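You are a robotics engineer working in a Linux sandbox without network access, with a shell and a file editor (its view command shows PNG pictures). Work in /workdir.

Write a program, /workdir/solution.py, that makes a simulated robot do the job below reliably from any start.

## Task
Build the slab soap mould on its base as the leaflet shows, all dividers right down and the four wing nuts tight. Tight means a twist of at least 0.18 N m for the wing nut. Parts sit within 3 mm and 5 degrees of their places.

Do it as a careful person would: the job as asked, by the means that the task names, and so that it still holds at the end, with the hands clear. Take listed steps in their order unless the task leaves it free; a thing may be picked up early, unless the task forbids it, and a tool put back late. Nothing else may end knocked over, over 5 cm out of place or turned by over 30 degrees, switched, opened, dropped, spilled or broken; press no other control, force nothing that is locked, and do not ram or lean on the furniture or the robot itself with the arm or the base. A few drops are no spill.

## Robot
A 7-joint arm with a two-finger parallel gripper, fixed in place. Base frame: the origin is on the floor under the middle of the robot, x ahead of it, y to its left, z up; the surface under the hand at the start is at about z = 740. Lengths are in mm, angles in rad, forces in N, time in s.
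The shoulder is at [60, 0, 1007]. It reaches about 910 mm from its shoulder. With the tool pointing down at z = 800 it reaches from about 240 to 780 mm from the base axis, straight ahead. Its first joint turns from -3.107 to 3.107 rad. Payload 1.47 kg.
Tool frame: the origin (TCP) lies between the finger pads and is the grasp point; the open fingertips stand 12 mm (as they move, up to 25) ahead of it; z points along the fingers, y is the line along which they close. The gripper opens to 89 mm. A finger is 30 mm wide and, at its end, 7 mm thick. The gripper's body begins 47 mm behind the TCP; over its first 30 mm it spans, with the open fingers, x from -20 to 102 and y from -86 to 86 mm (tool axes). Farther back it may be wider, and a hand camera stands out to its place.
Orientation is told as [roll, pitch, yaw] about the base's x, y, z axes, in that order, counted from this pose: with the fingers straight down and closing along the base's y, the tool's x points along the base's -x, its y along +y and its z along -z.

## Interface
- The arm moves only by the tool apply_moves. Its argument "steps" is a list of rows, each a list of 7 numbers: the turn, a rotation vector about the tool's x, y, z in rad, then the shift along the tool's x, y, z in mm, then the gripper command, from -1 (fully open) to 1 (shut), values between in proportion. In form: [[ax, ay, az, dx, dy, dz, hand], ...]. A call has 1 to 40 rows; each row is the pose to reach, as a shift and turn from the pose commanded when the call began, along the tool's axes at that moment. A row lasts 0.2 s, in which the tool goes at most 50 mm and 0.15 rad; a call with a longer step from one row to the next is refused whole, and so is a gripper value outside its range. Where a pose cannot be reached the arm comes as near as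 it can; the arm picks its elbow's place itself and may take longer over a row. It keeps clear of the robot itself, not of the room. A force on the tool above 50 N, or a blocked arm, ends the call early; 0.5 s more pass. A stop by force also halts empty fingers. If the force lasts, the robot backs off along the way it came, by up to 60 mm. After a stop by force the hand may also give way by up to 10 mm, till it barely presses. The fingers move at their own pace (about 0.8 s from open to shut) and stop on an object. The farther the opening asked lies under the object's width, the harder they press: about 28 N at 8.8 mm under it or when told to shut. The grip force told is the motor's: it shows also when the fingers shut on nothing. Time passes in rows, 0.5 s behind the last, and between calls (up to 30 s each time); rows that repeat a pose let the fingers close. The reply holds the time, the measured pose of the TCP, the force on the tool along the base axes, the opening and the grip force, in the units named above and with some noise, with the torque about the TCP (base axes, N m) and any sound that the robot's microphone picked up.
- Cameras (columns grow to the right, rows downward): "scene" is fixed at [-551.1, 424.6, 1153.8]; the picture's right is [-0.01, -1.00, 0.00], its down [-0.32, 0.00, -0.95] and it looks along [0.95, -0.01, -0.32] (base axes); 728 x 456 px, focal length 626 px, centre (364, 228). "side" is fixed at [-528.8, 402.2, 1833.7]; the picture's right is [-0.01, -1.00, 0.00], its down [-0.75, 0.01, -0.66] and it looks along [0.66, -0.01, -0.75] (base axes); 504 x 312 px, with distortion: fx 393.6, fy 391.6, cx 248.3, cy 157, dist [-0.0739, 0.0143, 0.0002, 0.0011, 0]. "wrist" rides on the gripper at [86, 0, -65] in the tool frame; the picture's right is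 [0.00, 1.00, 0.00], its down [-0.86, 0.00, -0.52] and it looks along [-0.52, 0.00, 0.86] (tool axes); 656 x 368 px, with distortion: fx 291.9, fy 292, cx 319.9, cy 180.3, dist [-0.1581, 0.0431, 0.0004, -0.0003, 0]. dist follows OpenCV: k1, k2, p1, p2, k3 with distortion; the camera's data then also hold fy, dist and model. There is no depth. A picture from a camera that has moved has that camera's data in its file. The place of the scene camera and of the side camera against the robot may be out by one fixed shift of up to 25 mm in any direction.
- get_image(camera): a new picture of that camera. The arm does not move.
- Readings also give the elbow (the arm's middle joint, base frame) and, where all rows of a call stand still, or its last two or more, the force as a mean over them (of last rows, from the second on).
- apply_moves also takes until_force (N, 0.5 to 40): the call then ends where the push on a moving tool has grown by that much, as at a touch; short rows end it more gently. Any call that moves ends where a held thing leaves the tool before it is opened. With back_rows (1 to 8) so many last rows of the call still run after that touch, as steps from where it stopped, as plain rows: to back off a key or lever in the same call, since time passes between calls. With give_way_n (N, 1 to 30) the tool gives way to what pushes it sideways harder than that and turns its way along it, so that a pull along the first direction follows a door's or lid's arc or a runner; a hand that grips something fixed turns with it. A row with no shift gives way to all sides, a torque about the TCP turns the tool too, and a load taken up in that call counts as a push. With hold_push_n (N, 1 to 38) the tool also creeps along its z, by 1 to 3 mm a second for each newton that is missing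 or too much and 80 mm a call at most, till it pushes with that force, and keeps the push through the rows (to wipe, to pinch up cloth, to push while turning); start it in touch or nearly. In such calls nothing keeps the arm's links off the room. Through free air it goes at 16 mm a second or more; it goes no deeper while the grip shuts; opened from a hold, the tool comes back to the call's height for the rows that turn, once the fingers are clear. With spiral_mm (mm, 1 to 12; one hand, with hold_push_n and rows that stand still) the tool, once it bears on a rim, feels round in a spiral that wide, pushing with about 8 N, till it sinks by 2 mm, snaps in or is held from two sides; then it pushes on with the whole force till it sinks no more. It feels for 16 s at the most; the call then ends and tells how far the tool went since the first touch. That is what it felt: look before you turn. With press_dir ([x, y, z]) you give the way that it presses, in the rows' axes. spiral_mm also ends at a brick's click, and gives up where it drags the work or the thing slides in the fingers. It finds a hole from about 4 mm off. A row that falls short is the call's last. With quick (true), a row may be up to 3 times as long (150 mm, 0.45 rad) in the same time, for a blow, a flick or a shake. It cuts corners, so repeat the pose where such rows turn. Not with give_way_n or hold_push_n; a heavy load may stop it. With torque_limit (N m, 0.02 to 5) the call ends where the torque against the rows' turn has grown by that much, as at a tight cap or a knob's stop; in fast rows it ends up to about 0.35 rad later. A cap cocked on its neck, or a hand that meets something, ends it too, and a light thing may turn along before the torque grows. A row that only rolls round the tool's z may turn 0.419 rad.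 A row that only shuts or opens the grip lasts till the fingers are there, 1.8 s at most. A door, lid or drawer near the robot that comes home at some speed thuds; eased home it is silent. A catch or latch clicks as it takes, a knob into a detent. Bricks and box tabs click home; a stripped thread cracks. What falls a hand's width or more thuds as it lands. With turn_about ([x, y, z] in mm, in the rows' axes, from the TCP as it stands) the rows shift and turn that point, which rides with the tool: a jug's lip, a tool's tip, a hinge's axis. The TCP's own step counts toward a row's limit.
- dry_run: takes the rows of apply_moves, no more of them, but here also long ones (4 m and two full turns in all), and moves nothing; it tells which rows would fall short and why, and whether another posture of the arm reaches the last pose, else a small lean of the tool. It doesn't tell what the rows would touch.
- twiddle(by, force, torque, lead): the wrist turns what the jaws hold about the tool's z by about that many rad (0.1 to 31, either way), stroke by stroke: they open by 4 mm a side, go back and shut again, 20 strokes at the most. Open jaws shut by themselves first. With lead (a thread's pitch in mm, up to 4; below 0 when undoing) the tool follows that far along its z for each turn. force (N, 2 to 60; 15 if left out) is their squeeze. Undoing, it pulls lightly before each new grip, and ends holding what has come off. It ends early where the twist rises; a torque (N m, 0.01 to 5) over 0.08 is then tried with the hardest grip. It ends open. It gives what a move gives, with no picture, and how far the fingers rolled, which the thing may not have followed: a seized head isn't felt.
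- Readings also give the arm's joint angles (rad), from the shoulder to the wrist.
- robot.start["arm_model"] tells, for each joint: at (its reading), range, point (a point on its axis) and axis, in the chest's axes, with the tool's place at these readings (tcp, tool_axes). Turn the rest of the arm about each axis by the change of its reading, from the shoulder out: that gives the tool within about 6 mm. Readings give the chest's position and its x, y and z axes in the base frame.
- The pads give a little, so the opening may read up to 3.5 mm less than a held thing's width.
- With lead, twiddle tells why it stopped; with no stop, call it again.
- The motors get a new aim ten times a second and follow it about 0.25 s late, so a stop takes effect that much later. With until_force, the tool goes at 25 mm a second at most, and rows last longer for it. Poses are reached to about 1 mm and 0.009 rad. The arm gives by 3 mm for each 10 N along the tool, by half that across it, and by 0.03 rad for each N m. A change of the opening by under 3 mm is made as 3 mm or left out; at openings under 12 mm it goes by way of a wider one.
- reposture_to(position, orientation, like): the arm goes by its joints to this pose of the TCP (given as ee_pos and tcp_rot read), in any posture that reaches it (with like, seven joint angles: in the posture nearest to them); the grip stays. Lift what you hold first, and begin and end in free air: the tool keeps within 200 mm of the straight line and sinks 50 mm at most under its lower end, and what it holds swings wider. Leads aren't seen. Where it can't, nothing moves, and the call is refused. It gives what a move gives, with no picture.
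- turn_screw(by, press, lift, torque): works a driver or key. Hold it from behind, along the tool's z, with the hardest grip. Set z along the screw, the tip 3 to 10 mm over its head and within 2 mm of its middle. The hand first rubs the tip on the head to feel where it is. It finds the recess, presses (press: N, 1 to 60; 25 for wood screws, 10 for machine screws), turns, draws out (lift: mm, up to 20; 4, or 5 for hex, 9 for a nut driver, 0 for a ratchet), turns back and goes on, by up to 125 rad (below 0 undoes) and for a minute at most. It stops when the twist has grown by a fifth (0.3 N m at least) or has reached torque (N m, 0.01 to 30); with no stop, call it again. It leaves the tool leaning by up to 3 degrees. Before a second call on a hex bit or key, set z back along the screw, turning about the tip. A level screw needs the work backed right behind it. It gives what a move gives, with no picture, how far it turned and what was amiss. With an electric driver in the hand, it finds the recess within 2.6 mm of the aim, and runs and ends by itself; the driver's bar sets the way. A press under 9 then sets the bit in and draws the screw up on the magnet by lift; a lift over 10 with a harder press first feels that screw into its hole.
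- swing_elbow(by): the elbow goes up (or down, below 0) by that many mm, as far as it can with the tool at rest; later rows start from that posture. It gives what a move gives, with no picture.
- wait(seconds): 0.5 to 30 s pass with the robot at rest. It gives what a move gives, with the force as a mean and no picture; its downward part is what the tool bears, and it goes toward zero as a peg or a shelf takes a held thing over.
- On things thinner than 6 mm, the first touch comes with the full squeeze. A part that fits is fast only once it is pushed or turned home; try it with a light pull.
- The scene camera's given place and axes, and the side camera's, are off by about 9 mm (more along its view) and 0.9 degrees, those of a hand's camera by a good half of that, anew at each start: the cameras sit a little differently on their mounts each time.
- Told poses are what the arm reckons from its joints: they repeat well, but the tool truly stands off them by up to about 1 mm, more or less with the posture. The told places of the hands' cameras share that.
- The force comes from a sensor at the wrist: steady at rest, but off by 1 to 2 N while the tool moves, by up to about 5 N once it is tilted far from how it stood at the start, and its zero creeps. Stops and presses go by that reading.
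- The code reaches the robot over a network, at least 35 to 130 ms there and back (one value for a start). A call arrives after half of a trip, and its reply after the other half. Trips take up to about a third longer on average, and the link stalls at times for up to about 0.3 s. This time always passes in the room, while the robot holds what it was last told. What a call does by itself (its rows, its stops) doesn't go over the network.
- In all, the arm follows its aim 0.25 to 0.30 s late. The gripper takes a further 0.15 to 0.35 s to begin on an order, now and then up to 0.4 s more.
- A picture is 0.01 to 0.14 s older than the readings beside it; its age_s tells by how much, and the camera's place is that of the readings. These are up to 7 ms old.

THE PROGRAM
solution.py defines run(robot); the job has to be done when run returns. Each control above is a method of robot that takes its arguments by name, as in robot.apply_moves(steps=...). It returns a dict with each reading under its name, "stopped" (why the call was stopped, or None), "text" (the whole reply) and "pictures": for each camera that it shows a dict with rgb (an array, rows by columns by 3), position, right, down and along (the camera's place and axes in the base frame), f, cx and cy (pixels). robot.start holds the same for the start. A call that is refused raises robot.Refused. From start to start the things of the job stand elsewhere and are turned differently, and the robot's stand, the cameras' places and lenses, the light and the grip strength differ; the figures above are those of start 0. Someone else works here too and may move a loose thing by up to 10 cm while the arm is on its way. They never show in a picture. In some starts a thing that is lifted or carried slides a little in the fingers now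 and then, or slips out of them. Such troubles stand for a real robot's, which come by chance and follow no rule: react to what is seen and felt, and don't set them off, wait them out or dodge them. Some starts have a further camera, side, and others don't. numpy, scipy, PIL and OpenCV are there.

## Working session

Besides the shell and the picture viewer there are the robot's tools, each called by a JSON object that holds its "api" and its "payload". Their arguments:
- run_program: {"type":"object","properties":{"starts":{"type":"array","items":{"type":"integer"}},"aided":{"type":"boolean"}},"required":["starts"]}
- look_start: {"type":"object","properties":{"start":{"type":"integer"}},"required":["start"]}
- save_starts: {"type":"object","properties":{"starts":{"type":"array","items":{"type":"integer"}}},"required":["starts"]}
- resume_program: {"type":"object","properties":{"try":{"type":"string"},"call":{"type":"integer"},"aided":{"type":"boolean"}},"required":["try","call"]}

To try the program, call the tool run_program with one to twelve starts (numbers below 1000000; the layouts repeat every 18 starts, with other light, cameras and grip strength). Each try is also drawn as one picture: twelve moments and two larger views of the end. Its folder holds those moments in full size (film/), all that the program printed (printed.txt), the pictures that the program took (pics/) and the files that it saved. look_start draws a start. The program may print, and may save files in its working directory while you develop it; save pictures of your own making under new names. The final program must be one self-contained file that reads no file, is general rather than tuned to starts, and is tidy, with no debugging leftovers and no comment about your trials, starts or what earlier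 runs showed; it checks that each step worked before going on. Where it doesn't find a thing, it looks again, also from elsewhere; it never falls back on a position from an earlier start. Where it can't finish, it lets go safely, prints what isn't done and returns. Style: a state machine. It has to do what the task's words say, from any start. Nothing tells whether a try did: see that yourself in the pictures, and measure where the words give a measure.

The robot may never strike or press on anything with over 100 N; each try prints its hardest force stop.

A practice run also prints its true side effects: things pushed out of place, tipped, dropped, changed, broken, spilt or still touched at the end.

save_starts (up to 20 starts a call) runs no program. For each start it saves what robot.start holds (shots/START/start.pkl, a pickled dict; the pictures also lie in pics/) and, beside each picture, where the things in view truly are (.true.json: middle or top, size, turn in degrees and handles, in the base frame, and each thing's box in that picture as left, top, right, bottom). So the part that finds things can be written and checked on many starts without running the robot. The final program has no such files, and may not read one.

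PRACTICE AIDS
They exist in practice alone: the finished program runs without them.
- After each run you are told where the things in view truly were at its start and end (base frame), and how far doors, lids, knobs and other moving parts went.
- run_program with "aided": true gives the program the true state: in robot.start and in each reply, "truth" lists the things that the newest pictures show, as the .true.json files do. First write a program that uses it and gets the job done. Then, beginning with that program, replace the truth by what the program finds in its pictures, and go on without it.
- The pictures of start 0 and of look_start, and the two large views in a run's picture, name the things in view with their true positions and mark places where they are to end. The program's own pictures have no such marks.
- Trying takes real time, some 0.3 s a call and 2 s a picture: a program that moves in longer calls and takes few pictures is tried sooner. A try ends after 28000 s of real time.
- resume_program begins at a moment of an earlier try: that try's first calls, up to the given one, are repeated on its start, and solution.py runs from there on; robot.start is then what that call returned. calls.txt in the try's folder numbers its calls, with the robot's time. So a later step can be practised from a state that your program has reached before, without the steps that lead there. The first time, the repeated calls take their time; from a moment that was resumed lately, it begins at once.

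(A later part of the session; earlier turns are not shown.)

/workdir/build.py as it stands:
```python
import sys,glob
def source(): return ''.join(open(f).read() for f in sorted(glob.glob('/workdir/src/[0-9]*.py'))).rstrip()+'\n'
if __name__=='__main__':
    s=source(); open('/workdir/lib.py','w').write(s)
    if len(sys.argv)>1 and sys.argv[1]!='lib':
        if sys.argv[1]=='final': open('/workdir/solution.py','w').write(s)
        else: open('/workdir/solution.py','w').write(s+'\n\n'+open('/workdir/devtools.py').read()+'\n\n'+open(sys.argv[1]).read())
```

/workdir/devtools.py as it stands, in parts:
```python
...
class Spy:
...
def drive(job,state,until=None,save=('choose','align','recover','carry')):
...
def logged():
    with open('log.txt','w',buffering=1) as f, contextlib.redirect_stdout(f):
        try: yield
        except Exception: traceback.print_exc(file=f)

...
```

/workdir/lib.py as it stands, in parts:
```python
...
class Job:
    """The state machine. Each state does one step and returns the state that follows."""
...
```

```bash
cd /workdir && grep -v "^#.*repost" runs/040_start0/log.txt | cut -c1-230 | head -50; grep -n "Setback" runs/040_start0/log.txt
```

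```text
resume (0.0, '/workdir/runs/039_start0/job0512_drag.pkl')
== 512 drag cross divider t=892 real=0
#513 apply_ n=4 {'until_force': 5} t=894 (0.6) p=[492.8, 319.8, 814.3] r=[0.005, -0.002, 0.939] F=[-0.3, 0.0, 0.7] M=[-0.01, -0.05, 0.02] w=0.0 22.6 q=[ 0.95  0.45 -0.34  1.94  0.21  0.78  2.69] joints allow a turn about the tool'
#514 apply_ n=27 {'until_force': 4} t=899 (2.1) p=[493.2, 320.4, 788.8] r=[0.005, -0.002, 0.939] F=[-0.4, -0.1, 0.9] M=[-0.02, -0.07, 0.02] w=0.0 22.5 q=[ 0.94  0.5  -0.33  1.95  0.24  0.73  2.68] joints allow a turn about the too
#515 apply_ n=4 {'hold_push_n': 7, 'press_dir': [0.0001589637768996168, 4.0005568691093625e-06, 0.9999999873572565]} t=900 (1.5) p=[493.6, 320.8, 788.6] r=[0.003, -0.004, 0.937] F=[-0.8, -1.2, 6.9] M=[-0.07, 0.02, 0.03] w=0.0 22.7
#516 apply_ n=6 {'hold_push_n': 7, 'press_dir': [0.003999989333341989, -0.002999971500070025, 0.9999875000500416]} t=902 (1.9) p=[511.7, 328.2, 776.7] r=[0.005, -0.004, 0.939] F=[-0.9, -0.6, 3.7] M=[-0.01, -0.06, 0.02] w=0.0 22.9 
#517 apply_ n=5  t=904 (1.1) p=[510.1, 329.2, 840.4] r=[-0.002, 0.0, 0.939] F=[-0.6, 0.2, 0.5] M=[-0.04, -0.08, 0.0] w=0.0 22.4 q=[ 0.94  0.46 -0.35  1.84  0.2   0.88  2.7 ] joints allow a turn about the tool's z of: [0.873, -6.28
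== 517 sight cross divider t=904 real=7
== 517 sight_fallen cross divider t=904 real=7
#518 apply_ n=2  t=906 (0.5) p=[511.1, 328.3, 839.9] r=[-0.002, 0.002, 0.939] F=[-0.5, 0.3, 0.4] M=[-0.05, -0.08, 0.02] w=88.8 0.0 q=[ 0.94  0.46 -0.35  1.84  0.2   0.88  2.7 ] joints allow a turn about the tool's z of: [0.873, -6
   fit cross dividerx1 0.28 [-0.83 9.61 3.86 | 118 -21 -48]
   fit cross dividerx1 0.33 [-2.46 0.32 -0.08 | 2 -5 -18]
Setback in sight_fallen: the cross divider is not where it was
   SEEN cross divider [497. 334. 758.] yaw 54 tilt 68 | err [-8.6  2.7 -0.5] tilt 64
== 535 recover cross divider t=928 real=17
TRUTH [('mould base', [361.0, 449.0, 791.0], -33.0, 0), ('side board', [311.0, 374.0, 787.0], -33.0, 0), ('end board', [266.0, 513.0, 787.0], -123.0, 0), ('clamp bar', [183.0, 356.0, 747.0], -139.0, 0), ('side board', [410.0, 525.
#538 apply_ n=2  t=932 (0.2) p=[472.4, 340.9, 923.8] r=[-0.002, 0.101, -0.197] F=[-0.5, 0.1, 0.6] M=[0.0, -0.09, 0.02] w=88.8 0.1 q=[ 0.59  0.3   0.08  1.77  0.06  1.14 -2.3 ] joints allow a turn about the tool's z of: [5.585, -0.
#539 apply_ n=2 {'until_force': 15} t=933 (0.3) p=[472.2, 340.9, 939.8] r=[-0.002, 0.101, -0.197] F=[-0.4, 0.2, 0.5] M=[-0.03, -0.08, 0.02] w=88.8 0.2 q=[ 0.59  0.29  0.08  1.74  0.06  1.18 -2.3 ] joints allow a turn about the too
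== 539 survey cross divider t=933 real=19
#540 apply_ n=2  t=934 (0.2) p=[472.1, 340.8, 939.5] r=[-0.002, 0.101, -0.197] F=[-0.2, 0.1, 0.7] M=[-0.02, -0.04, 0.02] w=88.8 0.0 q=[ 0.59  0.29  0.08  1.74  0.06  1.18 -2.3 ] joints allow a turn about the tool's z of: [5.585, -
   FOUND ['cross divider [491. 327. 756.] yaw 52 tilt 64 | err [ 0.1 -0.1 -0.4] tilt 64', 'cross divider [550. 259. 780.] yaw -137 tilt 5 | err [-0.3 -0.6 -0.7] tilt 5'] {'side': 0, 'end ': 0, 'long': 0, 'cros': 0, 'clam': 0, 'win
== 587 choose cross divider t=987 real=109
   PLAN cross divider [491. 327. 756.] yaw 52 tilt 64 | err [ 0.1 -0.1 -0.4] tilt 64 || w=30 tips=[-0. -6. 46.] dir=[ 0.    0.93 -0.36] tilt 5->69 SEAT
== 587 sight cross divider t=987 real=109
== 587 sight_fallen cross divider t=987 real=109
#588 apply_ n=2  t=1018 (5.4) p=[58.7, 656.8, 1069.2] r=[-0.002, 0.7, -0.783] F=[-0.7, -0.1, 0.7] M=[-0.03, -0.14, -0.04] w=88.8 0.0 q=[ 1.37  0.3   0.06  1.58  0.68  0.93 -1.26] joints allow a turn about the tool's z of: [4.363, 
   fit cross dividerx1 0.88 [-0.00 0.35 -0.24 | 3 2 3]
   fit cross dividerx1 0.88 [0.00 0.00 0.00 | 0 0 0]
   SEEN cross divider [491. 327. 756.] yaw 52 tilt 64 | err [ 0.  -0.4 -0.2] tilt 64
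== 605 choose cross divider t=1041 real=123
   PLAN cross divider [491. 327. 756.] yaw 52 tilt 64 | err [ 0.  -0.4 -0.2] tilt 64 || w=30 tips=[-0. -6. 46.] dir=[ 0.    0.93 -0.36] tilt 5->69 SEAT
== 605 approach cross divider t=1041 real=123
#606 apply_ n=2  t=1044 (0.6) p=[458.5, 333.9, 917.0] r=[-0.002, 0.103, -0.193] F=[-0.7, -0.1, 0.5] M=[0.0, -0.11, 0.02] w=41.5 0.1 q=[ 0.62  0.26  0.05  1.84  0.07  1.1  -2.31] joints allow a turn about the tool's z of: [5.934, -
   fit cross dividerx1 0.95 [0.05 0.13 0.01 | 6 -1 -0]
== 610 grasp cross divider t=1047 real=125
#611 apply_ n=2  t=1048 (0.3) p=[485.1, 331.8, 829.4] r=[-0.002, 0.087, -0.658] F=[-0.7, -0.2, 0.6] M=[0.02, -0.12, 0.02] w=41.5 0.0 q=[ 0.62  0.41  0.01  1.91  0.1   0.85 -1.92] joints allow a turn about the tool's z of: [5.585, 
#612 apply_ n=8 {'until_force': 5} t=1050 (0.5) p=[484.8, 331.9, 791.3] r=[-0.002, 0.087, -0.658] F=[-0.3, -0.1, 0.8] M=[0.0, -0.06, 0.02] w=41.5 0.1 q=[ 0.62  0.48  0.02  1.92  0.1   0.76 -1.92] joints allow a turn about the tool
#613 apply_ n=7 {'until_force': 2} t=1052 (1.0) p=[485.2, 331.5, 786.7] r=[-0.002, 0.086, -0.658] F=[-0.7, -0.1, 0.9] M=[-0.01, -0.12, 0.01] w=41.5 0.0 q=[ 0.61  0.49  0.02  1.92  0.1   0.75 -1.92] joints allow a turn about the to
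#614 apply_ n=2  t=1054 (1.3) p=[485.7, 331.3, 787.8] r=[0.005, 0.091, -0.658] F=[0.2, 0.3, 2.8] M=[0.05, -0.13, 0.01] w=30.0 27.9 q=[ 0.61  0.49  0.03  1.93  0.11  0.74 -1.93] joints allow a turn about the tool's z of: [5.585, -1
#615 apply_ n=6  t=1056 (1.1) p=[484.9, 331.3, 851.5] r=[-0.005, 0.092, -0.66] F=[-0.4, -0.5, -0.1] M=[0.06, -0.06, 0.01] w=30.0 28.1 q=[ 0.6   0.38  0.04  1.88  0.09  0.91 -1.91] joints allow a turn about the tool's z of: [5.585,
== 615 carry cross divider t=1056 real=130
== 619 align cross divider t=1062 real=135
   fit cross dividerx1 0.93 [-0.12 0.05 -0.52 | -5 0 2]
   fit cross dividerx1 0.94 [-0.12 0.06 -0.54 | -5 0 2]
   fit cross dividerx1 0.94 [-0.00 0.00 -0.02 | -0 0 0]
   fit basex8 0.78 [-0.52 1.07 -0.00 | -0 0 -0]
   fit basex8 0.97 [-0.01 0.00 0.00 | -0 0 0]
   REFIT cross divider [381. 435. 883.] yaw 56 tilt 0 | err [ 0.6  0.1 -0.6] tilt 1
   HELD cross divider true-model [ 0.6 -0.  -1. ] tilt 1 0.1 
== 621 enter cross divider t=1064 real=136
20:Setback in sight_fallen: the cross divider is not where it was
```

```bash
cd /workdir && cat > x_a.py <<'E'
def run(robot):
    with logged():
        robot=Spy(robot,False); robot.loud='all'; job=Job(robot)
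        drive(job,job.orient,lambda j,s:j.setbacks>=6)
E
python3 build.py x_a.py
```

```text
(no output)
```

{"api": "run_program", "payload": {"starts": [18,24,31,32,33,34,35,37,38,39,40,41], "aided": true}}

```text
start 18: the program ran to its end; ended at 3084 s after 2022 calls; force stops 0; side effects: slab cross is still touched; picture: runs/041_start18/film.png
truly, at the start (base frame, mm): mould base middle [361.0, 449.0, 791.0], turned -33.0 degrees; side board middle [170.0, 551.0, 765.0], turned -136.0 degrees; end board middle [138.0, 655.0, 765.0], turned -137.0 degrees; clamp bar middle [183.0, 356.0, 747.0], turned -139.0 degrees; side board middle [129.0, 591.0, 765.0], turned -137.0 degrees; end board middle [110.0, 711.0, 765.0], turned -123.0 degrees; clamp bar middle [366.0, 175.0, 747.0], turned 46.0 degrees; long divider middle [609.0, 194.0, 779.0], turned 42.0 degrees; long divider middle [631.0, 170.0, 779.0], turned 42.0 degrees; cross divider middle [523.0, 289.0, 779.0], turned 42.0 degrees; cross divider middle [545.0, 265.0, 779.0], turned 42.0 degrees; cross divider middle [566.0, 241.0, 779.0], turned 42.0 degrees; cross divider middle [588.0, 217.0, 779.0], turned 42.0 degrees; wing nut middle [378.0, 73.0, 748.0], turned 5.0 degrees; wing nut middle [472.0, 20.0, 748.0], turned -73.0 degrees; wing nut middle [500.0, 82.0, 750.0], turned 37.0 degrees
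truly, at the end (base frame, mm): mould base middle [361.0, 449.0, 791.0], turned -33.0 degrees; side board middle [311.0, 373.0, 787.0], turned -33.0 degrees; end board middle [265.0, 511.0, 787.0], turned -123.0 degrees; clamp bar middle [183.0, 356.0, 747.0], turned -139.0 degrees; side board middle [411.0, 524.0, 787.0], turned 147.0 degrees; end board middle [455.0, 384.0, 787.0], turned 57.0 degrees; clamp bar middle [366.0, 175.0, 747.0], turned 46.0 degrees; long divider middle [375.0, 470.0, 795.0], turned -34.0 degrees; long divider middle [338.0, 416.0, 789.0], turned -33.0 degrees; cross divider middle [308.0, 485.0, 826.0], turned -122.0 degrees; cross divider middle [343.0, 463.0, 825.0], turned 56.0 degrees; cross divider middle [416.0, 412.0, 881.0], turned -124.0 degrees; cross divider middle [380.0, 438.0, 813.0], turned 57.0 degrees; wing nut middle [378.0, 73.0, 748.0], turned 5.0 degrees; wing nut middle [472.0, 20.0, 748.0], turned -73.0 degrees; wing nut middle [500.0, 82.0, 750.0], turned 37.0 degrees

start 24: the program ran to its end; ended at 1858 s after 1062 calls; force stops 0; side effects: none; picture: runs/041_start24/film.png
truly, at the start (base frame, mm): mould base middle [456.0, 496.0, 791.0], turned -42.0 degrees; side board middle [270.0, 604.0, 765.0], turned -136.0 degrees; end board middle [188.0, 678.0, 765.0], turned -134.0 degrees; clamp bar middle [269.0, 404.0, 747.0], turned 51.0 degrees; side board middle [225.0, 624.0, 765.0], turned -133.0 degrees; end board middle [89.0, 644.0, 765.0], turned -142.0 degrees; clamp bar middle [454.0, 223.0, 747.0], turned 38.0 degrees; long divider middle [725.0, 226.0, 779.0], turned 56.0 degrees; long divider middle [752.0, 208.0, 779.0], turned 56.0 degrees; cross divider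 middle [619.0, 298.0, 779.0], turned 56.0 degrees; cross divider middle [646.0, 280.0, 779.0], turned 56.0 degrees; cross divider middle [672.0, 262.0, 779.0], turned 56.0 degrees; cross divider middle [699.0, 244.0, 779.0], turned 56.0 degrees; wing nut middle [522.0, 84.0, 748.0], turned -144.0 degrees; wing nut middle [624.0, 63.0, 750.0], turned 35.0 degrees; wing nut middle [589.0, 170.0, 750.0], turned 54.0 degrees
truly, at the end (base frame, mm): mould base middle [406.0, 438.0, 791.0], turned -43.0 degrees; side board middle [344.0, 372.0, 787.0], turned -43.0 degrees; end board middle [323.0, 516.0, 787.0], turned -133.0 degrees; clamp bar middle [309.0, 530.0, 819.0], turned 137.0 degrees; side board middle [468.0, 504.0, 787.0], turned 137.0 degrees; end board middle [490.0, 360.0, 787.0], turned 47.0 degrees; clamp bar middle [504.0, 347.0, 819.0], turned 137.0 degrees; long divider middle [426.0, 458.0, 795.0], turned 137.0 degrees; long divider middle [389.0, 419.0, 795.0], turned 137.0 degrees; cross divider middle [359.0, 484.0, 795.0], turned -133.0 degrees; cross divider middle [456.0, 394.0, 795.0], turned -133.0 degrees; cross divider middle [424.0, 424.0, 795.0], turned -133.0 degrees; cross divider middle [391.0, 454.0, 795.0], turned -133.0 degrees; wing nut middle [247.0, 464.0, 837.0], turned 127.0 degrees; wing nut middle [370.0, 595.0, 837.0], turned -58.0 degrees; wing nut middle [443.0, 281.0, 837.0], turned -84.0 degrees

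start 31: the program ran to its end; ended at 1647 s after 839 calls; force stops 0; side effects: none; picture: runs/041_start31/film.png
truly, at the start (base frame, mm): mould base middle [396.0, 560.0, 791.0], turned -48.0 degrees; side board middle [195.0, 642.0, 765.0], turned -134.0 degrees; end board middle [89.0, 705.0, 765.0], turned -136.0 degrees; clamp bar middle [213.0, 466.0, 747.0], turned 47.0 degrees; side board middle [180.0, 733.0, 765.0], turned -134.0 degrees; end board middle [104.0, 818.0, 765.0], turned -131.0 degrees; clamp bar middle [379.0, 267.0, 747.0], turned 49.0 degrees; long divider middle [692.0, 326.0, 779.0], turned 36.0 degrees; long divider middle [711.0, 300.0, 779.0], turned 36.0 degrees; cross divider middle [617.0, 430.0, 779.0], turned 36.0 degrees; cross divider middle [636.0, 404.0, 779.0], turned 36.0 degrees; cross divider middle [655.0, 378.0, 779.0], turned 36.0 degrees; cross divider middle [673.0, 352.0, 779.0], turned 36.0 degrees; wing nut middle [483.0, 290.0, 750.0], turned 6.0 degrees; wing nut middle [580.0, 178.0, 748.0], turned 178.0 degrees; wing nut middle [512.0, 187.0, 750.0], turned 38.0 degrees
truly, at the end (base frame, mm): mould base middle [309.0, 480.0, 791.0], turned -49.0 degrees; side board middle [240.0, 421.0, 787.0], turned -49.0 degrees; end board middle [384.0, 394.0, 787.0], turned 41.0 degrees; clamp bar middle [220.0, 581.0, 819.0], turned 131.0 degrees; side board middle [377.0, 540.0, 787.0], turned 131.0 degrees; end board middle [234.0, 567.0, 787.0], turned -139.0 degrees; clamp bar middle [396.0, 380.0, 819.0], turned 131.0 degrees; long divider middle [330.0, 499.0, 795.0], turned -49.0 degrees; long divider middle [289.0, 463.0, 795.0], turned -49.0 degrees; cross divider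 middle [266.0, 531.0, 795.0], turned 41.0 degrees; cross divider middle [353.0, 432.0, 795.0], turned 41.0 degrees; cross divider middle [295.0, 498.0, 795.0], turned 41.0 degrees; cross divider middle [324.0, 465.0, 795.0], turned 41.0 degrees; wing nut middle [153.0, 522.0, 837.0], turned -45.0 degrees; wing nut middle [288.0, 640.0, 837.0], turned 128.0 degrees; wing nut middle [329.0, 320.0, 837.0], turned -71.0 degrees

start 32: the program ran to its end; ended at 1784 s after 1004 calls; force stops 0; side effects: none; picture: runs/041_start32/film.png
truly, at the start (base frame, mm): mould base middle [390.0, 493.0, 791.0], turned -40.0 degrees; side board middle [194.0, 576.0, 765.0], turned -135.0 degrees; end board middle [119.0, 662.0, 765.0], turned -135.0 degrees; clamp bar middle [219.0, 387.0, 747.0], turned 58.0 degrees; side board middle [240.0, 723.0, 765.0], turned 44.0 degrees; end board middle [169.0, 766.0, 765.0], turned -138.0 degrees; clamp bar middle [382.0, 226.0, 747.0], turned 49.0 degrees; long divider middle [629.0, 231.0, 779.0], turned 46.0 degrees; long divider middle [652.0, 209.0, 779.0], turned 46.0 degrees; cross divider middle [536.0, 320.0, 779.0], turned 46.0 degrees; cross divider middle [559.0, 298.0, 779.0], turned 46.0 degrees; cross divider middle [582.0, 275.0, 779.0], turned 46.0 degrees; cross divider middle [606.0, 253.0, 779.0], turned 46.0 degrees; wing nut middle [459.0, 94.0, 748.0], turned 89.0 degrees; wing nut middle [488.0, 26.0, 748.0], turned 72.0 degrees; wing nut middle [532.0, 72.0, 748.0], turned -10.0 degrees
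truly, at the end (base frame, mm): mould base middle [366.0, 464.0, 791.0], turned -40.0 degrees; side board middle [425.0, 533.0, 787.0], turned 140.0 degrees; end board middle [453.0, 389.0, 787.0], turned 50.0 degrees; clamp bar middle [468.0, 376.0, 819.0], turned 140.0 degrees; side board middle [307.0, 395.0, 787.0], turned -40.0 degrees; end board middle [279.0, 537.0, 787.0], turned -131.0 degrees; clamp bar middle [264.0, 550.0, 819.0], turned 140.0 degrees; long divider middle [383.0, 484.0, 795.0], turned 140.0 degrees; long divider middle [348.0, 443.0, 795.0], turned 140.0 degrees; cross divider middle [316.0, 507.0, 795.0], turned -131.0 degrees; cross divider middle [383.0, 449.0, 795.0], turned -130.0 degrees; cross divider middle [350.0, 478.0, 795.0], turned -131.0 degrees; cross divider middle [416.0, 422.0, 795.0], turned -130.0 degrees; wing nut middle [206.0, 482.0, 837.0], turned -49.0 degrees; wing nut middle [410.0, 308.0, 837.0], turned 102.0 degrees; wing nut middle [322.0, 619.0, 837.0], turned -52.0 degrees

start 33: the program ran to its end; ended at 1600 s after 891 calls; force stops 0; side effects: none; picture: runs/041_start33/film.png
truly, at the start (base frame, mm): mould base middle [405.0, 418.0, 791.0], turned -45.0 degrees; side board middle [215.0, 586.0, 765.0], turned -138.0 degrees; end board middle [98.0, 562.0, 765.0], turned -133.0 degrees; clamp bar middle [232.0, 351.0, 747.0], turned 34.0 degrees; side board middle [105.0, 330.0, 765.0], turned -48.0 degrees; end board middle [54.0, 615.0, 765.0], turned -140.0 degrees; clamp bar middle [384.0, 175.0, 747.0], turned 65.0 degrees; long divider middle [656.0, 188.0, 779.0], turned 59.0 degrees; long divider middle [684.0, 172.0, 779.0], turned 59.0 degrees; cross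 divider middle [546.0, 254.0, 779.0], turned 59.0 degrees; cross divider middle [574.0, 237.0, 779.0], turned 59.0 degrees; cross divider middle [601.0, 221.0, 779.0], turned 59.0 degrees; cross divider middle [629.0, 205.0, 779.0], turned 59.0 degrees; wing nut middle [451.0, 17.0, 750.0], turned 25.0 degrees; wing nut middle [506.0, -34.0, 750.0], turned 31.0 degrees; wing nut middle [509.0, 48.0, 750.0], turned 63.0 degrees
truly, at the end (base frame, mm): mould base middle [405.0, 418.0, 791.0], turned -45.0 degrees; side board middle [468.0, 482.0, 787.0], turned 135.0 degrees; end board middle [325.0, 499.0, 787.0], turned -135.0 degrees; clamp bar middle [310.0, 514.0, 819.0], turned 135.0 degrees; side board middle [341.0, 355.0, 787.0], turned -45.0 degrees; end board middle [486.0, 338.0, 787.0], turned 45.0 degrees; clamp bar middle [499.0, 324.0, 819.0], turned 135.0 degrees; long divider middle [424.0, 438.0, 795.0], turned 135.0 degrees; long divider middle [386.0, 400.0, 795.0], turned 135.0 degrees; cross divider middle [359.0, 466.0, 795.0], turned -135.0 degrees; cross divider middle [452.0, 372.0, 795.0], turned -135.0 degrees; cross divider middle [420.0, 403.0, 795.0], turned -135.0 degrees; cross divider middle [390.0, 435.0, 795.0], turned -135.0 degrees; wing nut middle [563.0, 387.0, 837.0], turned -82.0 degrees; wing nut middle [435.0, 260.0, 837.0], turned -85.0 degrees; wing nut middle [374.0, 577.0, 837.0], turned 120.0 degrees

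start 34: the program ran to its end; ended at 1577 s after 888 calls; force stops 0; side effects: none; picture: runs/041_start34/film.png
truly, at the start (base frame, mm): mould base middle [391.0, 547.0, 791.0], turned -42.0 degrees; side board middle [175.0, 617.0, 765.0], turned -131.0 degrees; end board middle [70.0, 687.0, 765.0], turned -133.0 degrees; clamp bar middle [224.0, 447.0, 747.0], turned 52.0 degrees; side board middle [167.0, 691.0, 765.0], turned -133.0 degrees; end board middle [62.0, 768.0, 765.0], turned -134.0 degrees; clamp bar middle [363.0, 245.0, 747.0], turned 45.0 degrees; long divider middle [651.0, 320.0, 779.0], turned 49.0 degrees; long divider middle [675.0, 299.0, 779.0], turned 49.0 degrees; cross divider middle [554.0, 403.0, 779.0], turned 49.0 degrees; cross divider middle [578.0, 382.0, 779.0], turned 49.0 degrees; cross divider middle [603.0, 362.0, 779.0], turned 49.0 degrees; cross divider middle [627.0, 341.0, 779.0], turned 49.0 degrees; wing nut middle [458.0, 241.0, 748.0], turned -156.0 degrees; wing nut middle [529.0, 133.0, 750.0], turned 41.0 degrees; wing nut middle [412.0, 294.0, 750.0], turned 87.0 degrees
truly, at the end (base frame, mm): mould base middle [327.0, 477.0, 791.0], turned -42.0 degrees; side board middle [388.0, 544.0, 787.0], turned 138.0 degrees; end board middle [412.0, 401.0, 787.0], turned 48.0 degrees; clamp bar middle [228.0, 566.0, 819.0], turned 138.0 degrees; side board middle [267.0, 410.0, 787.0], turned -42.0 degrees; end board middle [242.0, 553.0, 787.0], turned -132.0 degrees; clamp bar middle [426.0, 387.0, 819.0], turned 138.0 degrees; long divider middle [346.0, 497.0, 795.0], turned 138.0 degrees; long divider middle [310.0, 457.0, 795.0], turned 138.0 degrees; cross divider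 middle [279.0, 522.0, 795.0], turned -132.0 degrees; cross divider middle [344.0, 463.0, 795.0], turned -132.0 degrees; cross divider middle [311.0, 493.0, 795.0], turned -132.0 degrees; cross divider middle [377.0, 434.0, 795.0], turned -132.0 degrees; wing nut middle [288.0, 633.0, 837.0], turned -50.0 degrees; wing nut middle [367.0, 320.0, 837.0], turned -75.0 degrees; wing nut middle [167.0, 500.0, 837.0], turned -48.0 degrees

start 35: the program ran to its end; ended at 1722 s after 934 calls; force stops 0; side effects: none; picture: runs/041_start35/film.png
truly, at the start (base frame, mm): mould base middle [373.0, 476.0, 791.0], turned 132.0 degrees; side board middle [207.0, 590.0, 765.0], turned -138.0 degrees; end board middle [119.0, 662.0, 765.0], turned -131.0 degrees; clamp bar middle [204.0, 379.0, 747.0], turned 58.0 degrees; side board middle [211.0, 686.0, 765.0], turned -132.0 degrees; end board middle [76.0, 691.0, 765.0], turned -131.0 degrees; clamp bar middle [370.0, 183.0, 747.0], turned 54.0 degrees; long divider middle [655.0, 263.0, 779.0], turned 36.0 degrees; long divider middle [674.0, 238.0, 779.0], turned 36.0 degrees; cross divider middle [579.0, 366.0, 779.0], turned 36.0 degrees; cross divider middle [598.0, 341.0, 779.0], turned 36.0 degrees; cross divider middle [617.0, 315.0, 779.0], turned 36.0 degrees; cross divider middle [636.0, 289.0, 779.0], turned 36.0 degrees; wing nut middle [564.0, 124.0, 750.0], turned 25.0 degrees; wing nut middle [507.0, 77.0, 750.0], turned 44.0 degrees; wing nut middle [480.0, 188.0, 750.0], turned 20.0 degrees
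truly, at the end (base frame, mm): mould base middle [356.0, 459.0, 791.0], turned 133.0 degrees; side board middle [290.0, 398.0, 787.0], turned -47.0 degrees; end board middle [280.0, 544.0, 787.0], turned -137.0 degrees; clamp bar middle [447.0, 361.0, 819.0], turned 133.0 degrees; side board middle [423.0, 520.0, 787.0], turned 133.0 degrees; end board middle [434.0, 375.0, 787.0], turned 43.0 degrees; clamp bar middle [266.0, 558.0, 819.0], turned 133.0 degrees; long divider middle [337.0, 441.0, 795.0], turned -48.0 degrees; long divider middle [377.0, 478.0, 795.0], turned -48.0 degrees; cross divider middle [313.0, 509.0, 795.0], turned 42.0 degrees; cross divider middle [372.0, 443.0, 795.0], turned 43.0 degrees; cross divider middle [402.0, 411.0, 795.0], turned 43.0 degrees; cross divider middle [343.0, 476.0, 795.0], turned 43.0 degrees; wing nut middle [199.0, 497.0, 837.0], turned -49.0 degrees; wing nut middle [381.0, 300.0, 837.0], turned -78.0 degrees; wing nut middle [513.0, 421.0, 837.0], turned -79.0 degrees

start 37: the program ran to its end; ended at 1452 s after 793 calls; force stops 0; side effects: none; picture: runs/041_start37/film.png
truly, at the start (base frame, mm): mould base middle [383.0, 386.0, 791.0], turned -45.0 degrees; side board middle [220.0, 528.0, 765.0], turned -137.0 degrees; end board middle [107.0, 577.0, 765.0], turned -130.0 degrees; clamp bar middle [222.0, 239.0, 747.0], turned 45.0 degrees; side board middle [139.0, 543.0, 765.0], turned -136.0 degrees; end board middle [92.0, 666.0, 765.0], turned -135.0 degrees; clamp bar middle [413.0, 150.0, 747.0], turned 44.0 degrees; long divider middle [614.0, 157.0, 779.0], turned 45.0 degrees; long divider middle [636.0, 134.0, 779.0], turned 45.0 degrees; cross divider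 middle [523.0, 247.0, 779.0], turned 45.0 degrees; cross divider middle [546.0, 225.0, 779.0], turned 45.0 degrees; cross divider middle [569.0, 202.0, 779.0], turned 45.0 degrees; cross divider middle [591.0, 180.0, 779.0], turned 45.0 degrees; wing nut middle [445.0, 30.0, 748.0], turned -23.0 degrees; wing nut middle [473.0, -14.0, 750.0], turned 30.0 degrees; wing nut middle [532.0, 18.0, 750.0], turned 37.0 degrees
truly, at the end (base frame, mm): mould base middle [383.0, 385.0, 791.0], turned -45.0 degrees; side board middle [319.0, 321.0, 787.0], turned -45.0 degrees; end board middle [302.0, 465.0, 787.0], turned -135.0 degrees; clamp bar middle [477.0, 291.0, 819.0], turned 135.0 degrees; side board middle [447.0, 449.0, 787.0], turned 135.0 degrees; end board middle [463.0, 304.0, 787.0], turned 45.0 degrees; clamp bar middle [287.0, 480.0, 819.0], turned 135.0 degrees; long divider middle [402.0, 404.0, 795.0], turned 135.0 degrees; long divider middle [364.0, 366.0, 795.0], turned 135.0 degrees; cross divider middle [336.0, 431.0, 795.0], turned -135.0 degrees; cross divider middle [429.0, 338.0, 795.0], turned -135.0 degrees; cross divider middle [367.0, 401.0, 795.0], turned -135.0 degrees; cross divider middle [398.0, 370.0, 795.0], turned 45.0 degrees; wing nut middle [541.0, 354.0, 837.0], turned -83.0 degrees; wing nut middle [224.0, 417.0, 837.0], turned -52.0 degrees; wing nut middle [414.0, 227.0, 837.0], turned -86.0 degrees

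start 38: the program ran to its end; ended at 1583 s after 874 calls; force stops 0; side effects: none; picture: runs/041_start38/film.png
truly, at the start (base frame, mm): mould base middle [389.0, 355.0, 791.0], turned -44.0 degrees; side board middle [324.0, 566.0, 765.0], turned -137.0 degrees; end board middle [161.0, 576.0, 765.0], turned -137.0 degrees; clamp bar middle [193.0, 303.0, 747.0], turned 55.0 degrees; side board middle [222.0, 541.0, 765.0], turned -133.0 degrees; end board middle [103.0, 594.0, 765.0], turned -135.0 degrees; clamp bar middle [385.0, 134.0, 747.0], turned 41.0 degrees; long divider middle [650.0, 129.0, 779.0], turned 38.0 degrees; long divider middle [669.0, 104.0, 779.0], turned 38.0 degrees; cross divider middle [571.0, 230.0, 779.0], turned 38.0 degrees; cross divider middle [590.0, 205.0, 779.0], turned 38.0 degrees; cross divider middle [610.0, 180.0, 779.0], turned 38.0 degrees; cross divider middle [630.0, 155.0, 779.0], turned 38.0 degrees; wing nut middle [462.0, 7.0, 750.0], turned 41.0 degrees; wing nut middle [511.0, -39.0, 748.0], turned -129.0 degrees; wing nut middle [515.0, 68.0, 750.0], turned 40.0 degrees
truly, at the end (base frame, mm): mould base middle [388.0, 355.0, 791.0], turned -44.0 degrees; side board middle [327.0, 289.0, 787.0], turned -44.0 degrees; end board middle [307.0, 434.0, 787.0], turned -134.0 degrees; clamp bar middle [486.0, 263.0, 819.0], turned 136.0 degrees; side board middle [451.0, 420.0, 787.0], turned 136.0 degrees; end board middle [472.0, 276.0, 787.0], turned 46.0 degrees; clamp bar middle [292.0, 448.0, 819.0], turned 137.0 degrees; long divider middle [408.0, 375.0, 795.0], turned -44.0 degrees; long divider middle [371.0, 336.0, 795.0], turned -44.0 degrees; cross divider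 middle [342.0, 401.0, 795.0], turned 46.0 degrees; cross divider middle [405.0, 340.0, 795.0], turned -133.0 degrees; cross divider middle [373.0, 370.0, 795.0], turned -133.0 degrees; cross divider middle [437.0, 310.0, 795.0], turned 46.0 degrees; wing nut middle [423.0, 197.0, 837.0], turned -92.0 degrees; wing nut middle [353.0, 512.0, 837.0], turned 120.0 degrees; wing nut middle [229.0, 382.0, 837.0], turned -54.0 degrees

start 39: the program ran to its end; ended at 1438 s after 808 calls; force stops 0; side effects: none; picture: runs/041_start39/film.png
truly, at the start (base frame, mm): mould base middle [394.0, 413.0, 791.0], turned -36.0 degrees; side board middle [229.0, 560.0, 765.0], turned -135.0 degrees; end board middle [179.0, 635.0, 765.0], turned -131.0 degrees; clamp bar middle [158.0, 317.0, 747.0], turned 51.0 degrees; side board middle [146.0, 544.0, 765.0], turned -134.0 degrees; end board middle [47.0, 620.0, 765.0], turned -129.0 degrees; clamp bar middle [363.0, 119.0, 747.0], turned 46.0 degrees; long divider middle [666.0, 199.0, 779.0], turned 34.0 degrees; long divider middle [684.0, 173.0, 779.0], turned 34.0 degrees; cross divider middle [594.0, 305.0, 779.0], turned 34.0 degrees; cross divider middle [612.0, 279.0, 779.0], turned 34.0 degrees; cross divider middle [630.0, 252.0, 779.0], turned 34.0 degrees; cross divider middle [648.0, 226.0, 779.0], turned 34.0 degrees; wing nut middle [514.0, 103.0, 750.0], turned 44.0 degrees; wing nut middle [530.0, -19.0, 748.0], turned 45.0 degrees; wing nut middle [461.0, 146.0, 750.0], turned 52.0 degrees
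truly, at the end (base frame, mm): mould base middle [394.0, 412.0, 791.0], turned -36.0 degrees; side board middle [341.0, 339.0, 787.0], turned -36.0 degrees; end board middle [302.0, 480.0, 787.0], turned -126.0 degrees; clamp bar middle [286.0, 491.0, 819.0], turned 144.0 degrees; side board middle [447.0, 486.0, 787.0], turned 144.0 degrees; end board middle [486.0, 346.0, 787.0], turned 54.0 degrees; clamp bar middle [503.0, 334.0, 819.0], turned 144.0 degrees; long divider middle [379.0, 391.0, 795.0], turned -36.0 degrees; long divider middle [410.0, 435.0, 795.0], turned -36.0 degrees; cross divider middle [448.0, 374.0, 795.0], turned 54.0 degrees; cross divider middle [342.0, 452.0, 795.0], turned 54.0 degrees; cross divider middle [377.0, 426.0, 795.0], turned 54.0 degrees; cross divider middle [413.0, 400.0, 795.0], turned 54.0 degrees; wing nut middle [449.0, 261.0, 837.0], turned -86.0 degrees; wing nut middle [338.0, 564.0, 837.0], turned -56.0 degrees; wing nut middle [232.0, 418.0, 837.0], turned -53.0 degrees

start 40: the program ran to its end; ended at 1444 s after 784 calls; force stops 0; side effects: none; picture: runs/041_start40/film.png
truly, at the start (base frame, mm): mould base middle [413.0, 459.0, 791.0], turned -45.0 degrees; side board middle [281.0, 594.0, 765.0], turned -135.0 degrees; end board middle [142.0, 628.0, 765.0], turned -136.0 degrees; clamp bar middle [284.0, 366.0, 747.0], turned 42.0 degrees; side board middle [231.0, 629.0, 765.0], turned -131.0 degrees; end board middle [175.0, 731.0, 765.0], turned -127.0 degrees; clamp bar middle [449.0, 202.0, 747.0], turned 45.0 degrees; long divider middle [723.0, 296.0, 779.0], turned 53.0 degrees; long divider middle [749.0, 276.0, 779.0], turned 53.0 degrees; cross divider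 middle [621.0, 373.0, 779.0], turned 53.0 degrees; cross divider middle [647.0, 354.0, 779.0], turned 53.0 degrees; cross divider middle [672.0, 334.0, 779.0], turned 53.0 degrees; cross divider middle [698.0, 315.0, 779.0], turned 53.0 degrees; wing nut middle [603.0, 171.0, 750.0], turned 60.0 degrees; wing nut middle [598.0, 38.0, 750.0], turned 48.0 degrees; wing nut middle [613.0, 100.0, 750.0], turned 47.0 degrees
truly, at the end (base frame, mm): mould base middle [397.0, 443.0, 791.0], turned -46.0 degrees; side board middle [332.0, 381.0, 787.0], turned -46.0 degrees; end board middle [476.0, 361.0, 787.0], turned 44.0 degrees; clamp bar middle [304.0, 540.0, 819.0], turned 134.0 degrees; side board middle [462.0, 506.0, 787.0], turned 134.0 degrees; end board middle [317.0, 525.0, 787.0], turned -136.0 degrees; clamp bar middle [490.0, 347.0, 819.0], turned 134.0 degrees; long divider middle [417.0, 462.0, 795.0], turned 134.0 degrees; long divider middle [378.0, 425.0, 795.0], turned 134.0 degrees; cross divider middle [352.0, 492.0, 795.0], turned -136.0 degrees; cross divider middle [413.0, 428.0, 795.0], turned -136.0 degrees; cross divider middle [444.0, 396.0, 795.0], turned -136.0 degrees; cross divider middle [382.0, 459.0, 795.0], turned -136.0 degrees; wing nut middle [239.0, 477.0, 837.0], turned -53.0 degrees; wing nut middle [368.0, 602.0, 837.0], turned -58.0 degrees; wing nut middle [425.0, 285.0, 837.0], turned -83.0 degrees

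start 41: the program ran to its end; ended at 1394 s after 772 calls; force stops 0; side effects: none; picture: runs/041_start41/film.png
truly, at the start (base frame, mm): mould base middle [483.0, 57.0, 791.0], turned -83.0 degrees; side board middle [498.0, 278.0, 765.0], turned -179.0 degrees; end board middle [410.0, 388.0, 765.0], turned -179.0 degrees; clamp bar middle [290.0, 136.0, 747.0], turned -2.0 degrees; side board middle [440.0, 327.0, 765.0], turned -177.0 degrees; end board middle [385.0, 446.0, 765.0], turned 171.0 degrees; clamp bar middle [306.0, -113.0, 747.0], turned 172.0 degrees; long divider middle [536.0, -289.0, 779.0], turned 4.0 degrees; long divider middle [538.0, -320.0, 779.0], turned 4.0 degrees; cross divider middle [528.0, -161.0, 779.0], turned 4.0 degrees; cross divider middle [530.0, -193.0, 779.0], turned 4.0 degrees; cross divider middle [532.0, -225.0, 779.0], turned 4.0 degrees; cross divider middle [534.0, -257.0, 779.0], turned 4.0 degrees; wing nut middle [403.0, -218.0, 750.0], turned 2.0 degrees; wing nut middle [324.0, -370.0, 748.0], turned 9.0 degrees; wing nut middle [360.0, -273.0, 750.0], turned 22.0 degrees
truly, at the end (base frame, mm): mould base middle [483.0, 57.0, 791.0], turned -84.0 degrees; side board middle [572.0, 67.0, 787.0], turned 97.0 degrees; end board middle [470.0, 170.0, 787.0], turned -173.0 degrees; clamp bar middle [498.0, -77.0, 819.0], turned 96.0 degrees; side board middle [393.0, 46.0, 787.0], turned -84.0 degrees; end board middle [495.0, -56.0, 787.0], turned 7.0 degrees; clamp bar middle [468.0, 189.0, 819.0], turned -83.0 degrees; long divider middle [509.0, 60.0, 795.0], turned 96.0 degrees; long divider middle [456.0, 54.0, 795.0], turned 96.0 degrees; cross divider middle [476.0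, 123.0, 795.0], turned 7.0 degrees; cross divider middle [480.0, 79.0, 795.0], turned 7.0 degrees; cross divider middle [489.0, -9.0, 795.0], turned 7.0 degrees; cross divider middle [485.0, 35.0, 795.0], turned 7.0 degrees; wing nut middle [587.0, -66.0, 837.0], turned -127.0 degrees; wing nut middle [557.0, 200.0, 837.0], turned 82.0 degrees; wing nut middle [378.0, 180.0, 837.0], turned -91.0 degrees
```

```bash
cd /workdir; python3 sm.py 041 14 | cut -c1-250
```

```text
041_start18 2021 recover cross divider t=3082 real=2250 {'survey': 9, 'slide': 0, 'set_down': 9, 'align': 30, 'tighten': 0} trials [2, 2, 2, 2, 2, 0, 0, 13, 13, 13, 13, 13, 13, 13, 13, 1, 3, 0, 0, 13, 13, 13, 0, 0]
     [65 align side board]  [ 0.8 -0.1 -2.7] tilt 0 0.0 SLID
     [145 align end board]  [ -0.5   0.9 -32.8] tilt 1 0.2 SLID
     [224 align long divider]  [  0.7   0.2 -21.2] tilt 0 0.4 SLID
     [239 align long divider]  [ 0.3 -0.4 -8.2] tilt 11 0.2 SLID
     [442 enter cross divider] Setback in enter: the cross divider does not enter its seat
     [599 align cross divider]  [-0.1 -0.7 -5.6] tilt 0 0.3 SLID
     [694 align cross divider]  [ 1.5 -0.4 -1.2] tilt 3 0.1 SLID
     [775 align cross divider]  [ 1.9 -0.6 -0.9] tilt 3 0.1 SLID
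     [777 enter cross divider] Setback in enter: the cross divider does not enter its seat
     [1088 enter cross divider] Setback in enter: the cross divider does not enter its seat
     [1168 align cross divider]  [ -1.4  -1.4 -36.3] tilt 2 0.1 SLID
     [1180 align cross divider]  [ 2.3 -0.9 -2. ] tilt 14 0.1 SLID
     [1426 enter cross divider] Setback in enter: the cross divider does not enter its seat
     [1602 align cross divider]  [0.4 0.  1.1] tilt 5 0.2 SLID
041_start24 1060 finish wing nut t=1856 real=1530 {'survey': 1, 'slide': 3, 'set_down': 6, 'align': 16, 'tighten': 4} trials [2, 2, 0, 0, 3, 2, 0, 1, 3, 0, 0, 0]
     [201 align long divider]  [ 0.3 -0.3 -2.7] tilt 0 0.2 SLID
     [376 align cross divider]  [ -1.8  -0.2 -25.9] tilt 0 0.1 SLID
     [758 align wing nut]  [   1.5 -180.2  -51.7] tilt 0 0.4 SLID
     [851 grasp wing nut] Setback in grasp: the wing nut has left the fingers
     [1060 finish wing nut] The mould is built.
041_start31 837 finish wing nut t=1644 real=1406 {'survey': 0, 'slide': 2, 'set_down': 3, 'align': 16, 'tighten': 4} trials [1, 0, 0, 0, 0, 0, 0, 0, 0, 0, 0, 0]
     [653 align wing nut]  [ -38.4 -175.5  -52.2] tilt 0 0.1 SLID
     [837 finish wing nut] The mould is built.
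041_start32 1002 finish wing nut t=1782 real=1413 {'survey': 1, 'slide': 1, 'set_down': 8, 'align': 16, 'tighten': 4} trials [0, 1, 0, 0, 0, 0, 0, 0, 0, 0, 2, 0]
     [335 align cross divider]  [-2.6 -1.  -0.4] tilt 0 0.2 SLID
     [361 grasp clamp bar] Setback in grasp: the clamp bar is not between the fingers as it should be
     [798 align wing nut]  [  -3.5 -179.3  -52.6] tilt 0 0.2 SLID
     [939 align wing nut]  [ 0.2 -0.3 -2.8] tilt 1 0.1 SLID
     [1002 finish wing nut] The mould is built.
041_start33 889 finish wing nut t=1597 real=1302 {'survey': 1, 'slide': 0, 'set_down': 3, 'align': 16, 'tighten': 4} trials [2, 1, 0, 0, 0, 0, 0, 1, 0, 1, 3, 0]
     [589 align wing nut]  [ 231.  -135.4  -52.9] tilt 0 0.1 SLID
     [747 sight_nut wing nut] Setback in sight_nut: the wing nut is not where it was
     [889 finish wing nut] The mould is built.
041_start34 886 finish wing nut t=1574 real=1342 {'survey': 0, 'slide': 3, 'set_down': 4, 'align': 16, 'tighten': 4} trials [0, 6, 0, 0, 0, 0, 0, 0, 0, 0, 0, 0]
     [695 align wing nut]  [ -18.6 -178.1  -53.7] tilt 0 0.3 SLID
     [886 finish wing nut] The mould is built.
041_start35 932 finish wing nut t=1720 real=1392 {'survey': 1, 'slide': 1, 'set_down': 3, 'align': 16, 'tighten': 4} trials [7, 0, 0, 0, 4, 1, 0, 0, 0, 0, 0, 0]
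     [126 align side board]  [ 0.   0.1 -7.1] tilt 0 0.3 SLID
     [755 carry wing nut] Setback in carry: the arm was stopped on its way (the held thing left the tool; the commanded pose is now the 
     [870 align wing nut]  [ -96.3 -152.9  -52.6] tilt 0 0.1 SLID
     [932 finish wing nut] The mould is built.
041_start37 791 finish wing nut t=1450 real=1244 {'survey': 0, 'slide': 0, 'set_down': 2, 'align': 16, 'tighten': 4} trials [0, 1, 0, 3, 0, 0, 1, 0, 0, 0, 0, 1]
     [728 align wing nut]  [ -73.4 -163.6  -52.9] tilt 0 0.3 SLID
     [791 finish wing nut] The mould is built.
041_start38 872 finish wing nut t=1581 real=1356 {'survey': 1, 'slide': 0, 'set_down': 3, 'align': 16, 'tighten': 4} trials [4, 0, 0, 0, 0, 1, 0, 0, 0, 0, 0, 1]
     [67 align side board]  [ 1.2 -0.4 -4.8] tilt 3 0.1 SLID
     [180 align long divider]  [ 0.3 -0.5 -3.5] tilt 0 0.0 SLID
     [363 grasp clamp bar] Setback in grasp: the fingers met something by the clamp bar
     [579 align wing nut]  [ 1.8 -0.7 -5.2] tilt 0 0.5 SLID
     [706 align wing nut]  [  15.2 -178.8  -52.9] tilt 0 0.1 SLID
     [872 finish wing nut] The mould is built.
041_start39 806 finish wing nut t=1436 real=1227 {'survey': 0, 'slide': 0, 'set_down': 3, 'align': 16, 'tighten': 4} trials [2, 0, 1, 0, 0, 0, 0, 0, 0, 0, 0, 0]
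     [743 align wing nut]  [  22.7 -179.   -53.4] tilt 0 0.3 SLID
     [806 finish wing nut] The mould is built.
041_start40 782 finish wing nut t=1441 real=1252 {'survey': 0, 'slide': 2, 'set_down': 2, 'align': 16, 'tighten': 4} trials [0, 0, 0, 0, 0, 0, 0, 0, 0, 0, 0, 0]
     [620 align wing nut]  [ -11.3 -179.5  -51.8] tilt 0 0.2 SLID
     [782 finish wing nut] The mould is built.
041_start41 770 finish wing nut t=1391 real=1190 {'survey': 0, 'slide': 0, 'set_down': 2, 'align': 16, 'tighten': 4} trials [2, 0, 0, 0, 0, 0, 0, 0, 0, 1, 0, 0]
     [413 align wing nut]  [ 131.     8.7 -140.2] tilt 0 0.1 SLID
     [770 finish wing nut] The mould is built.
```

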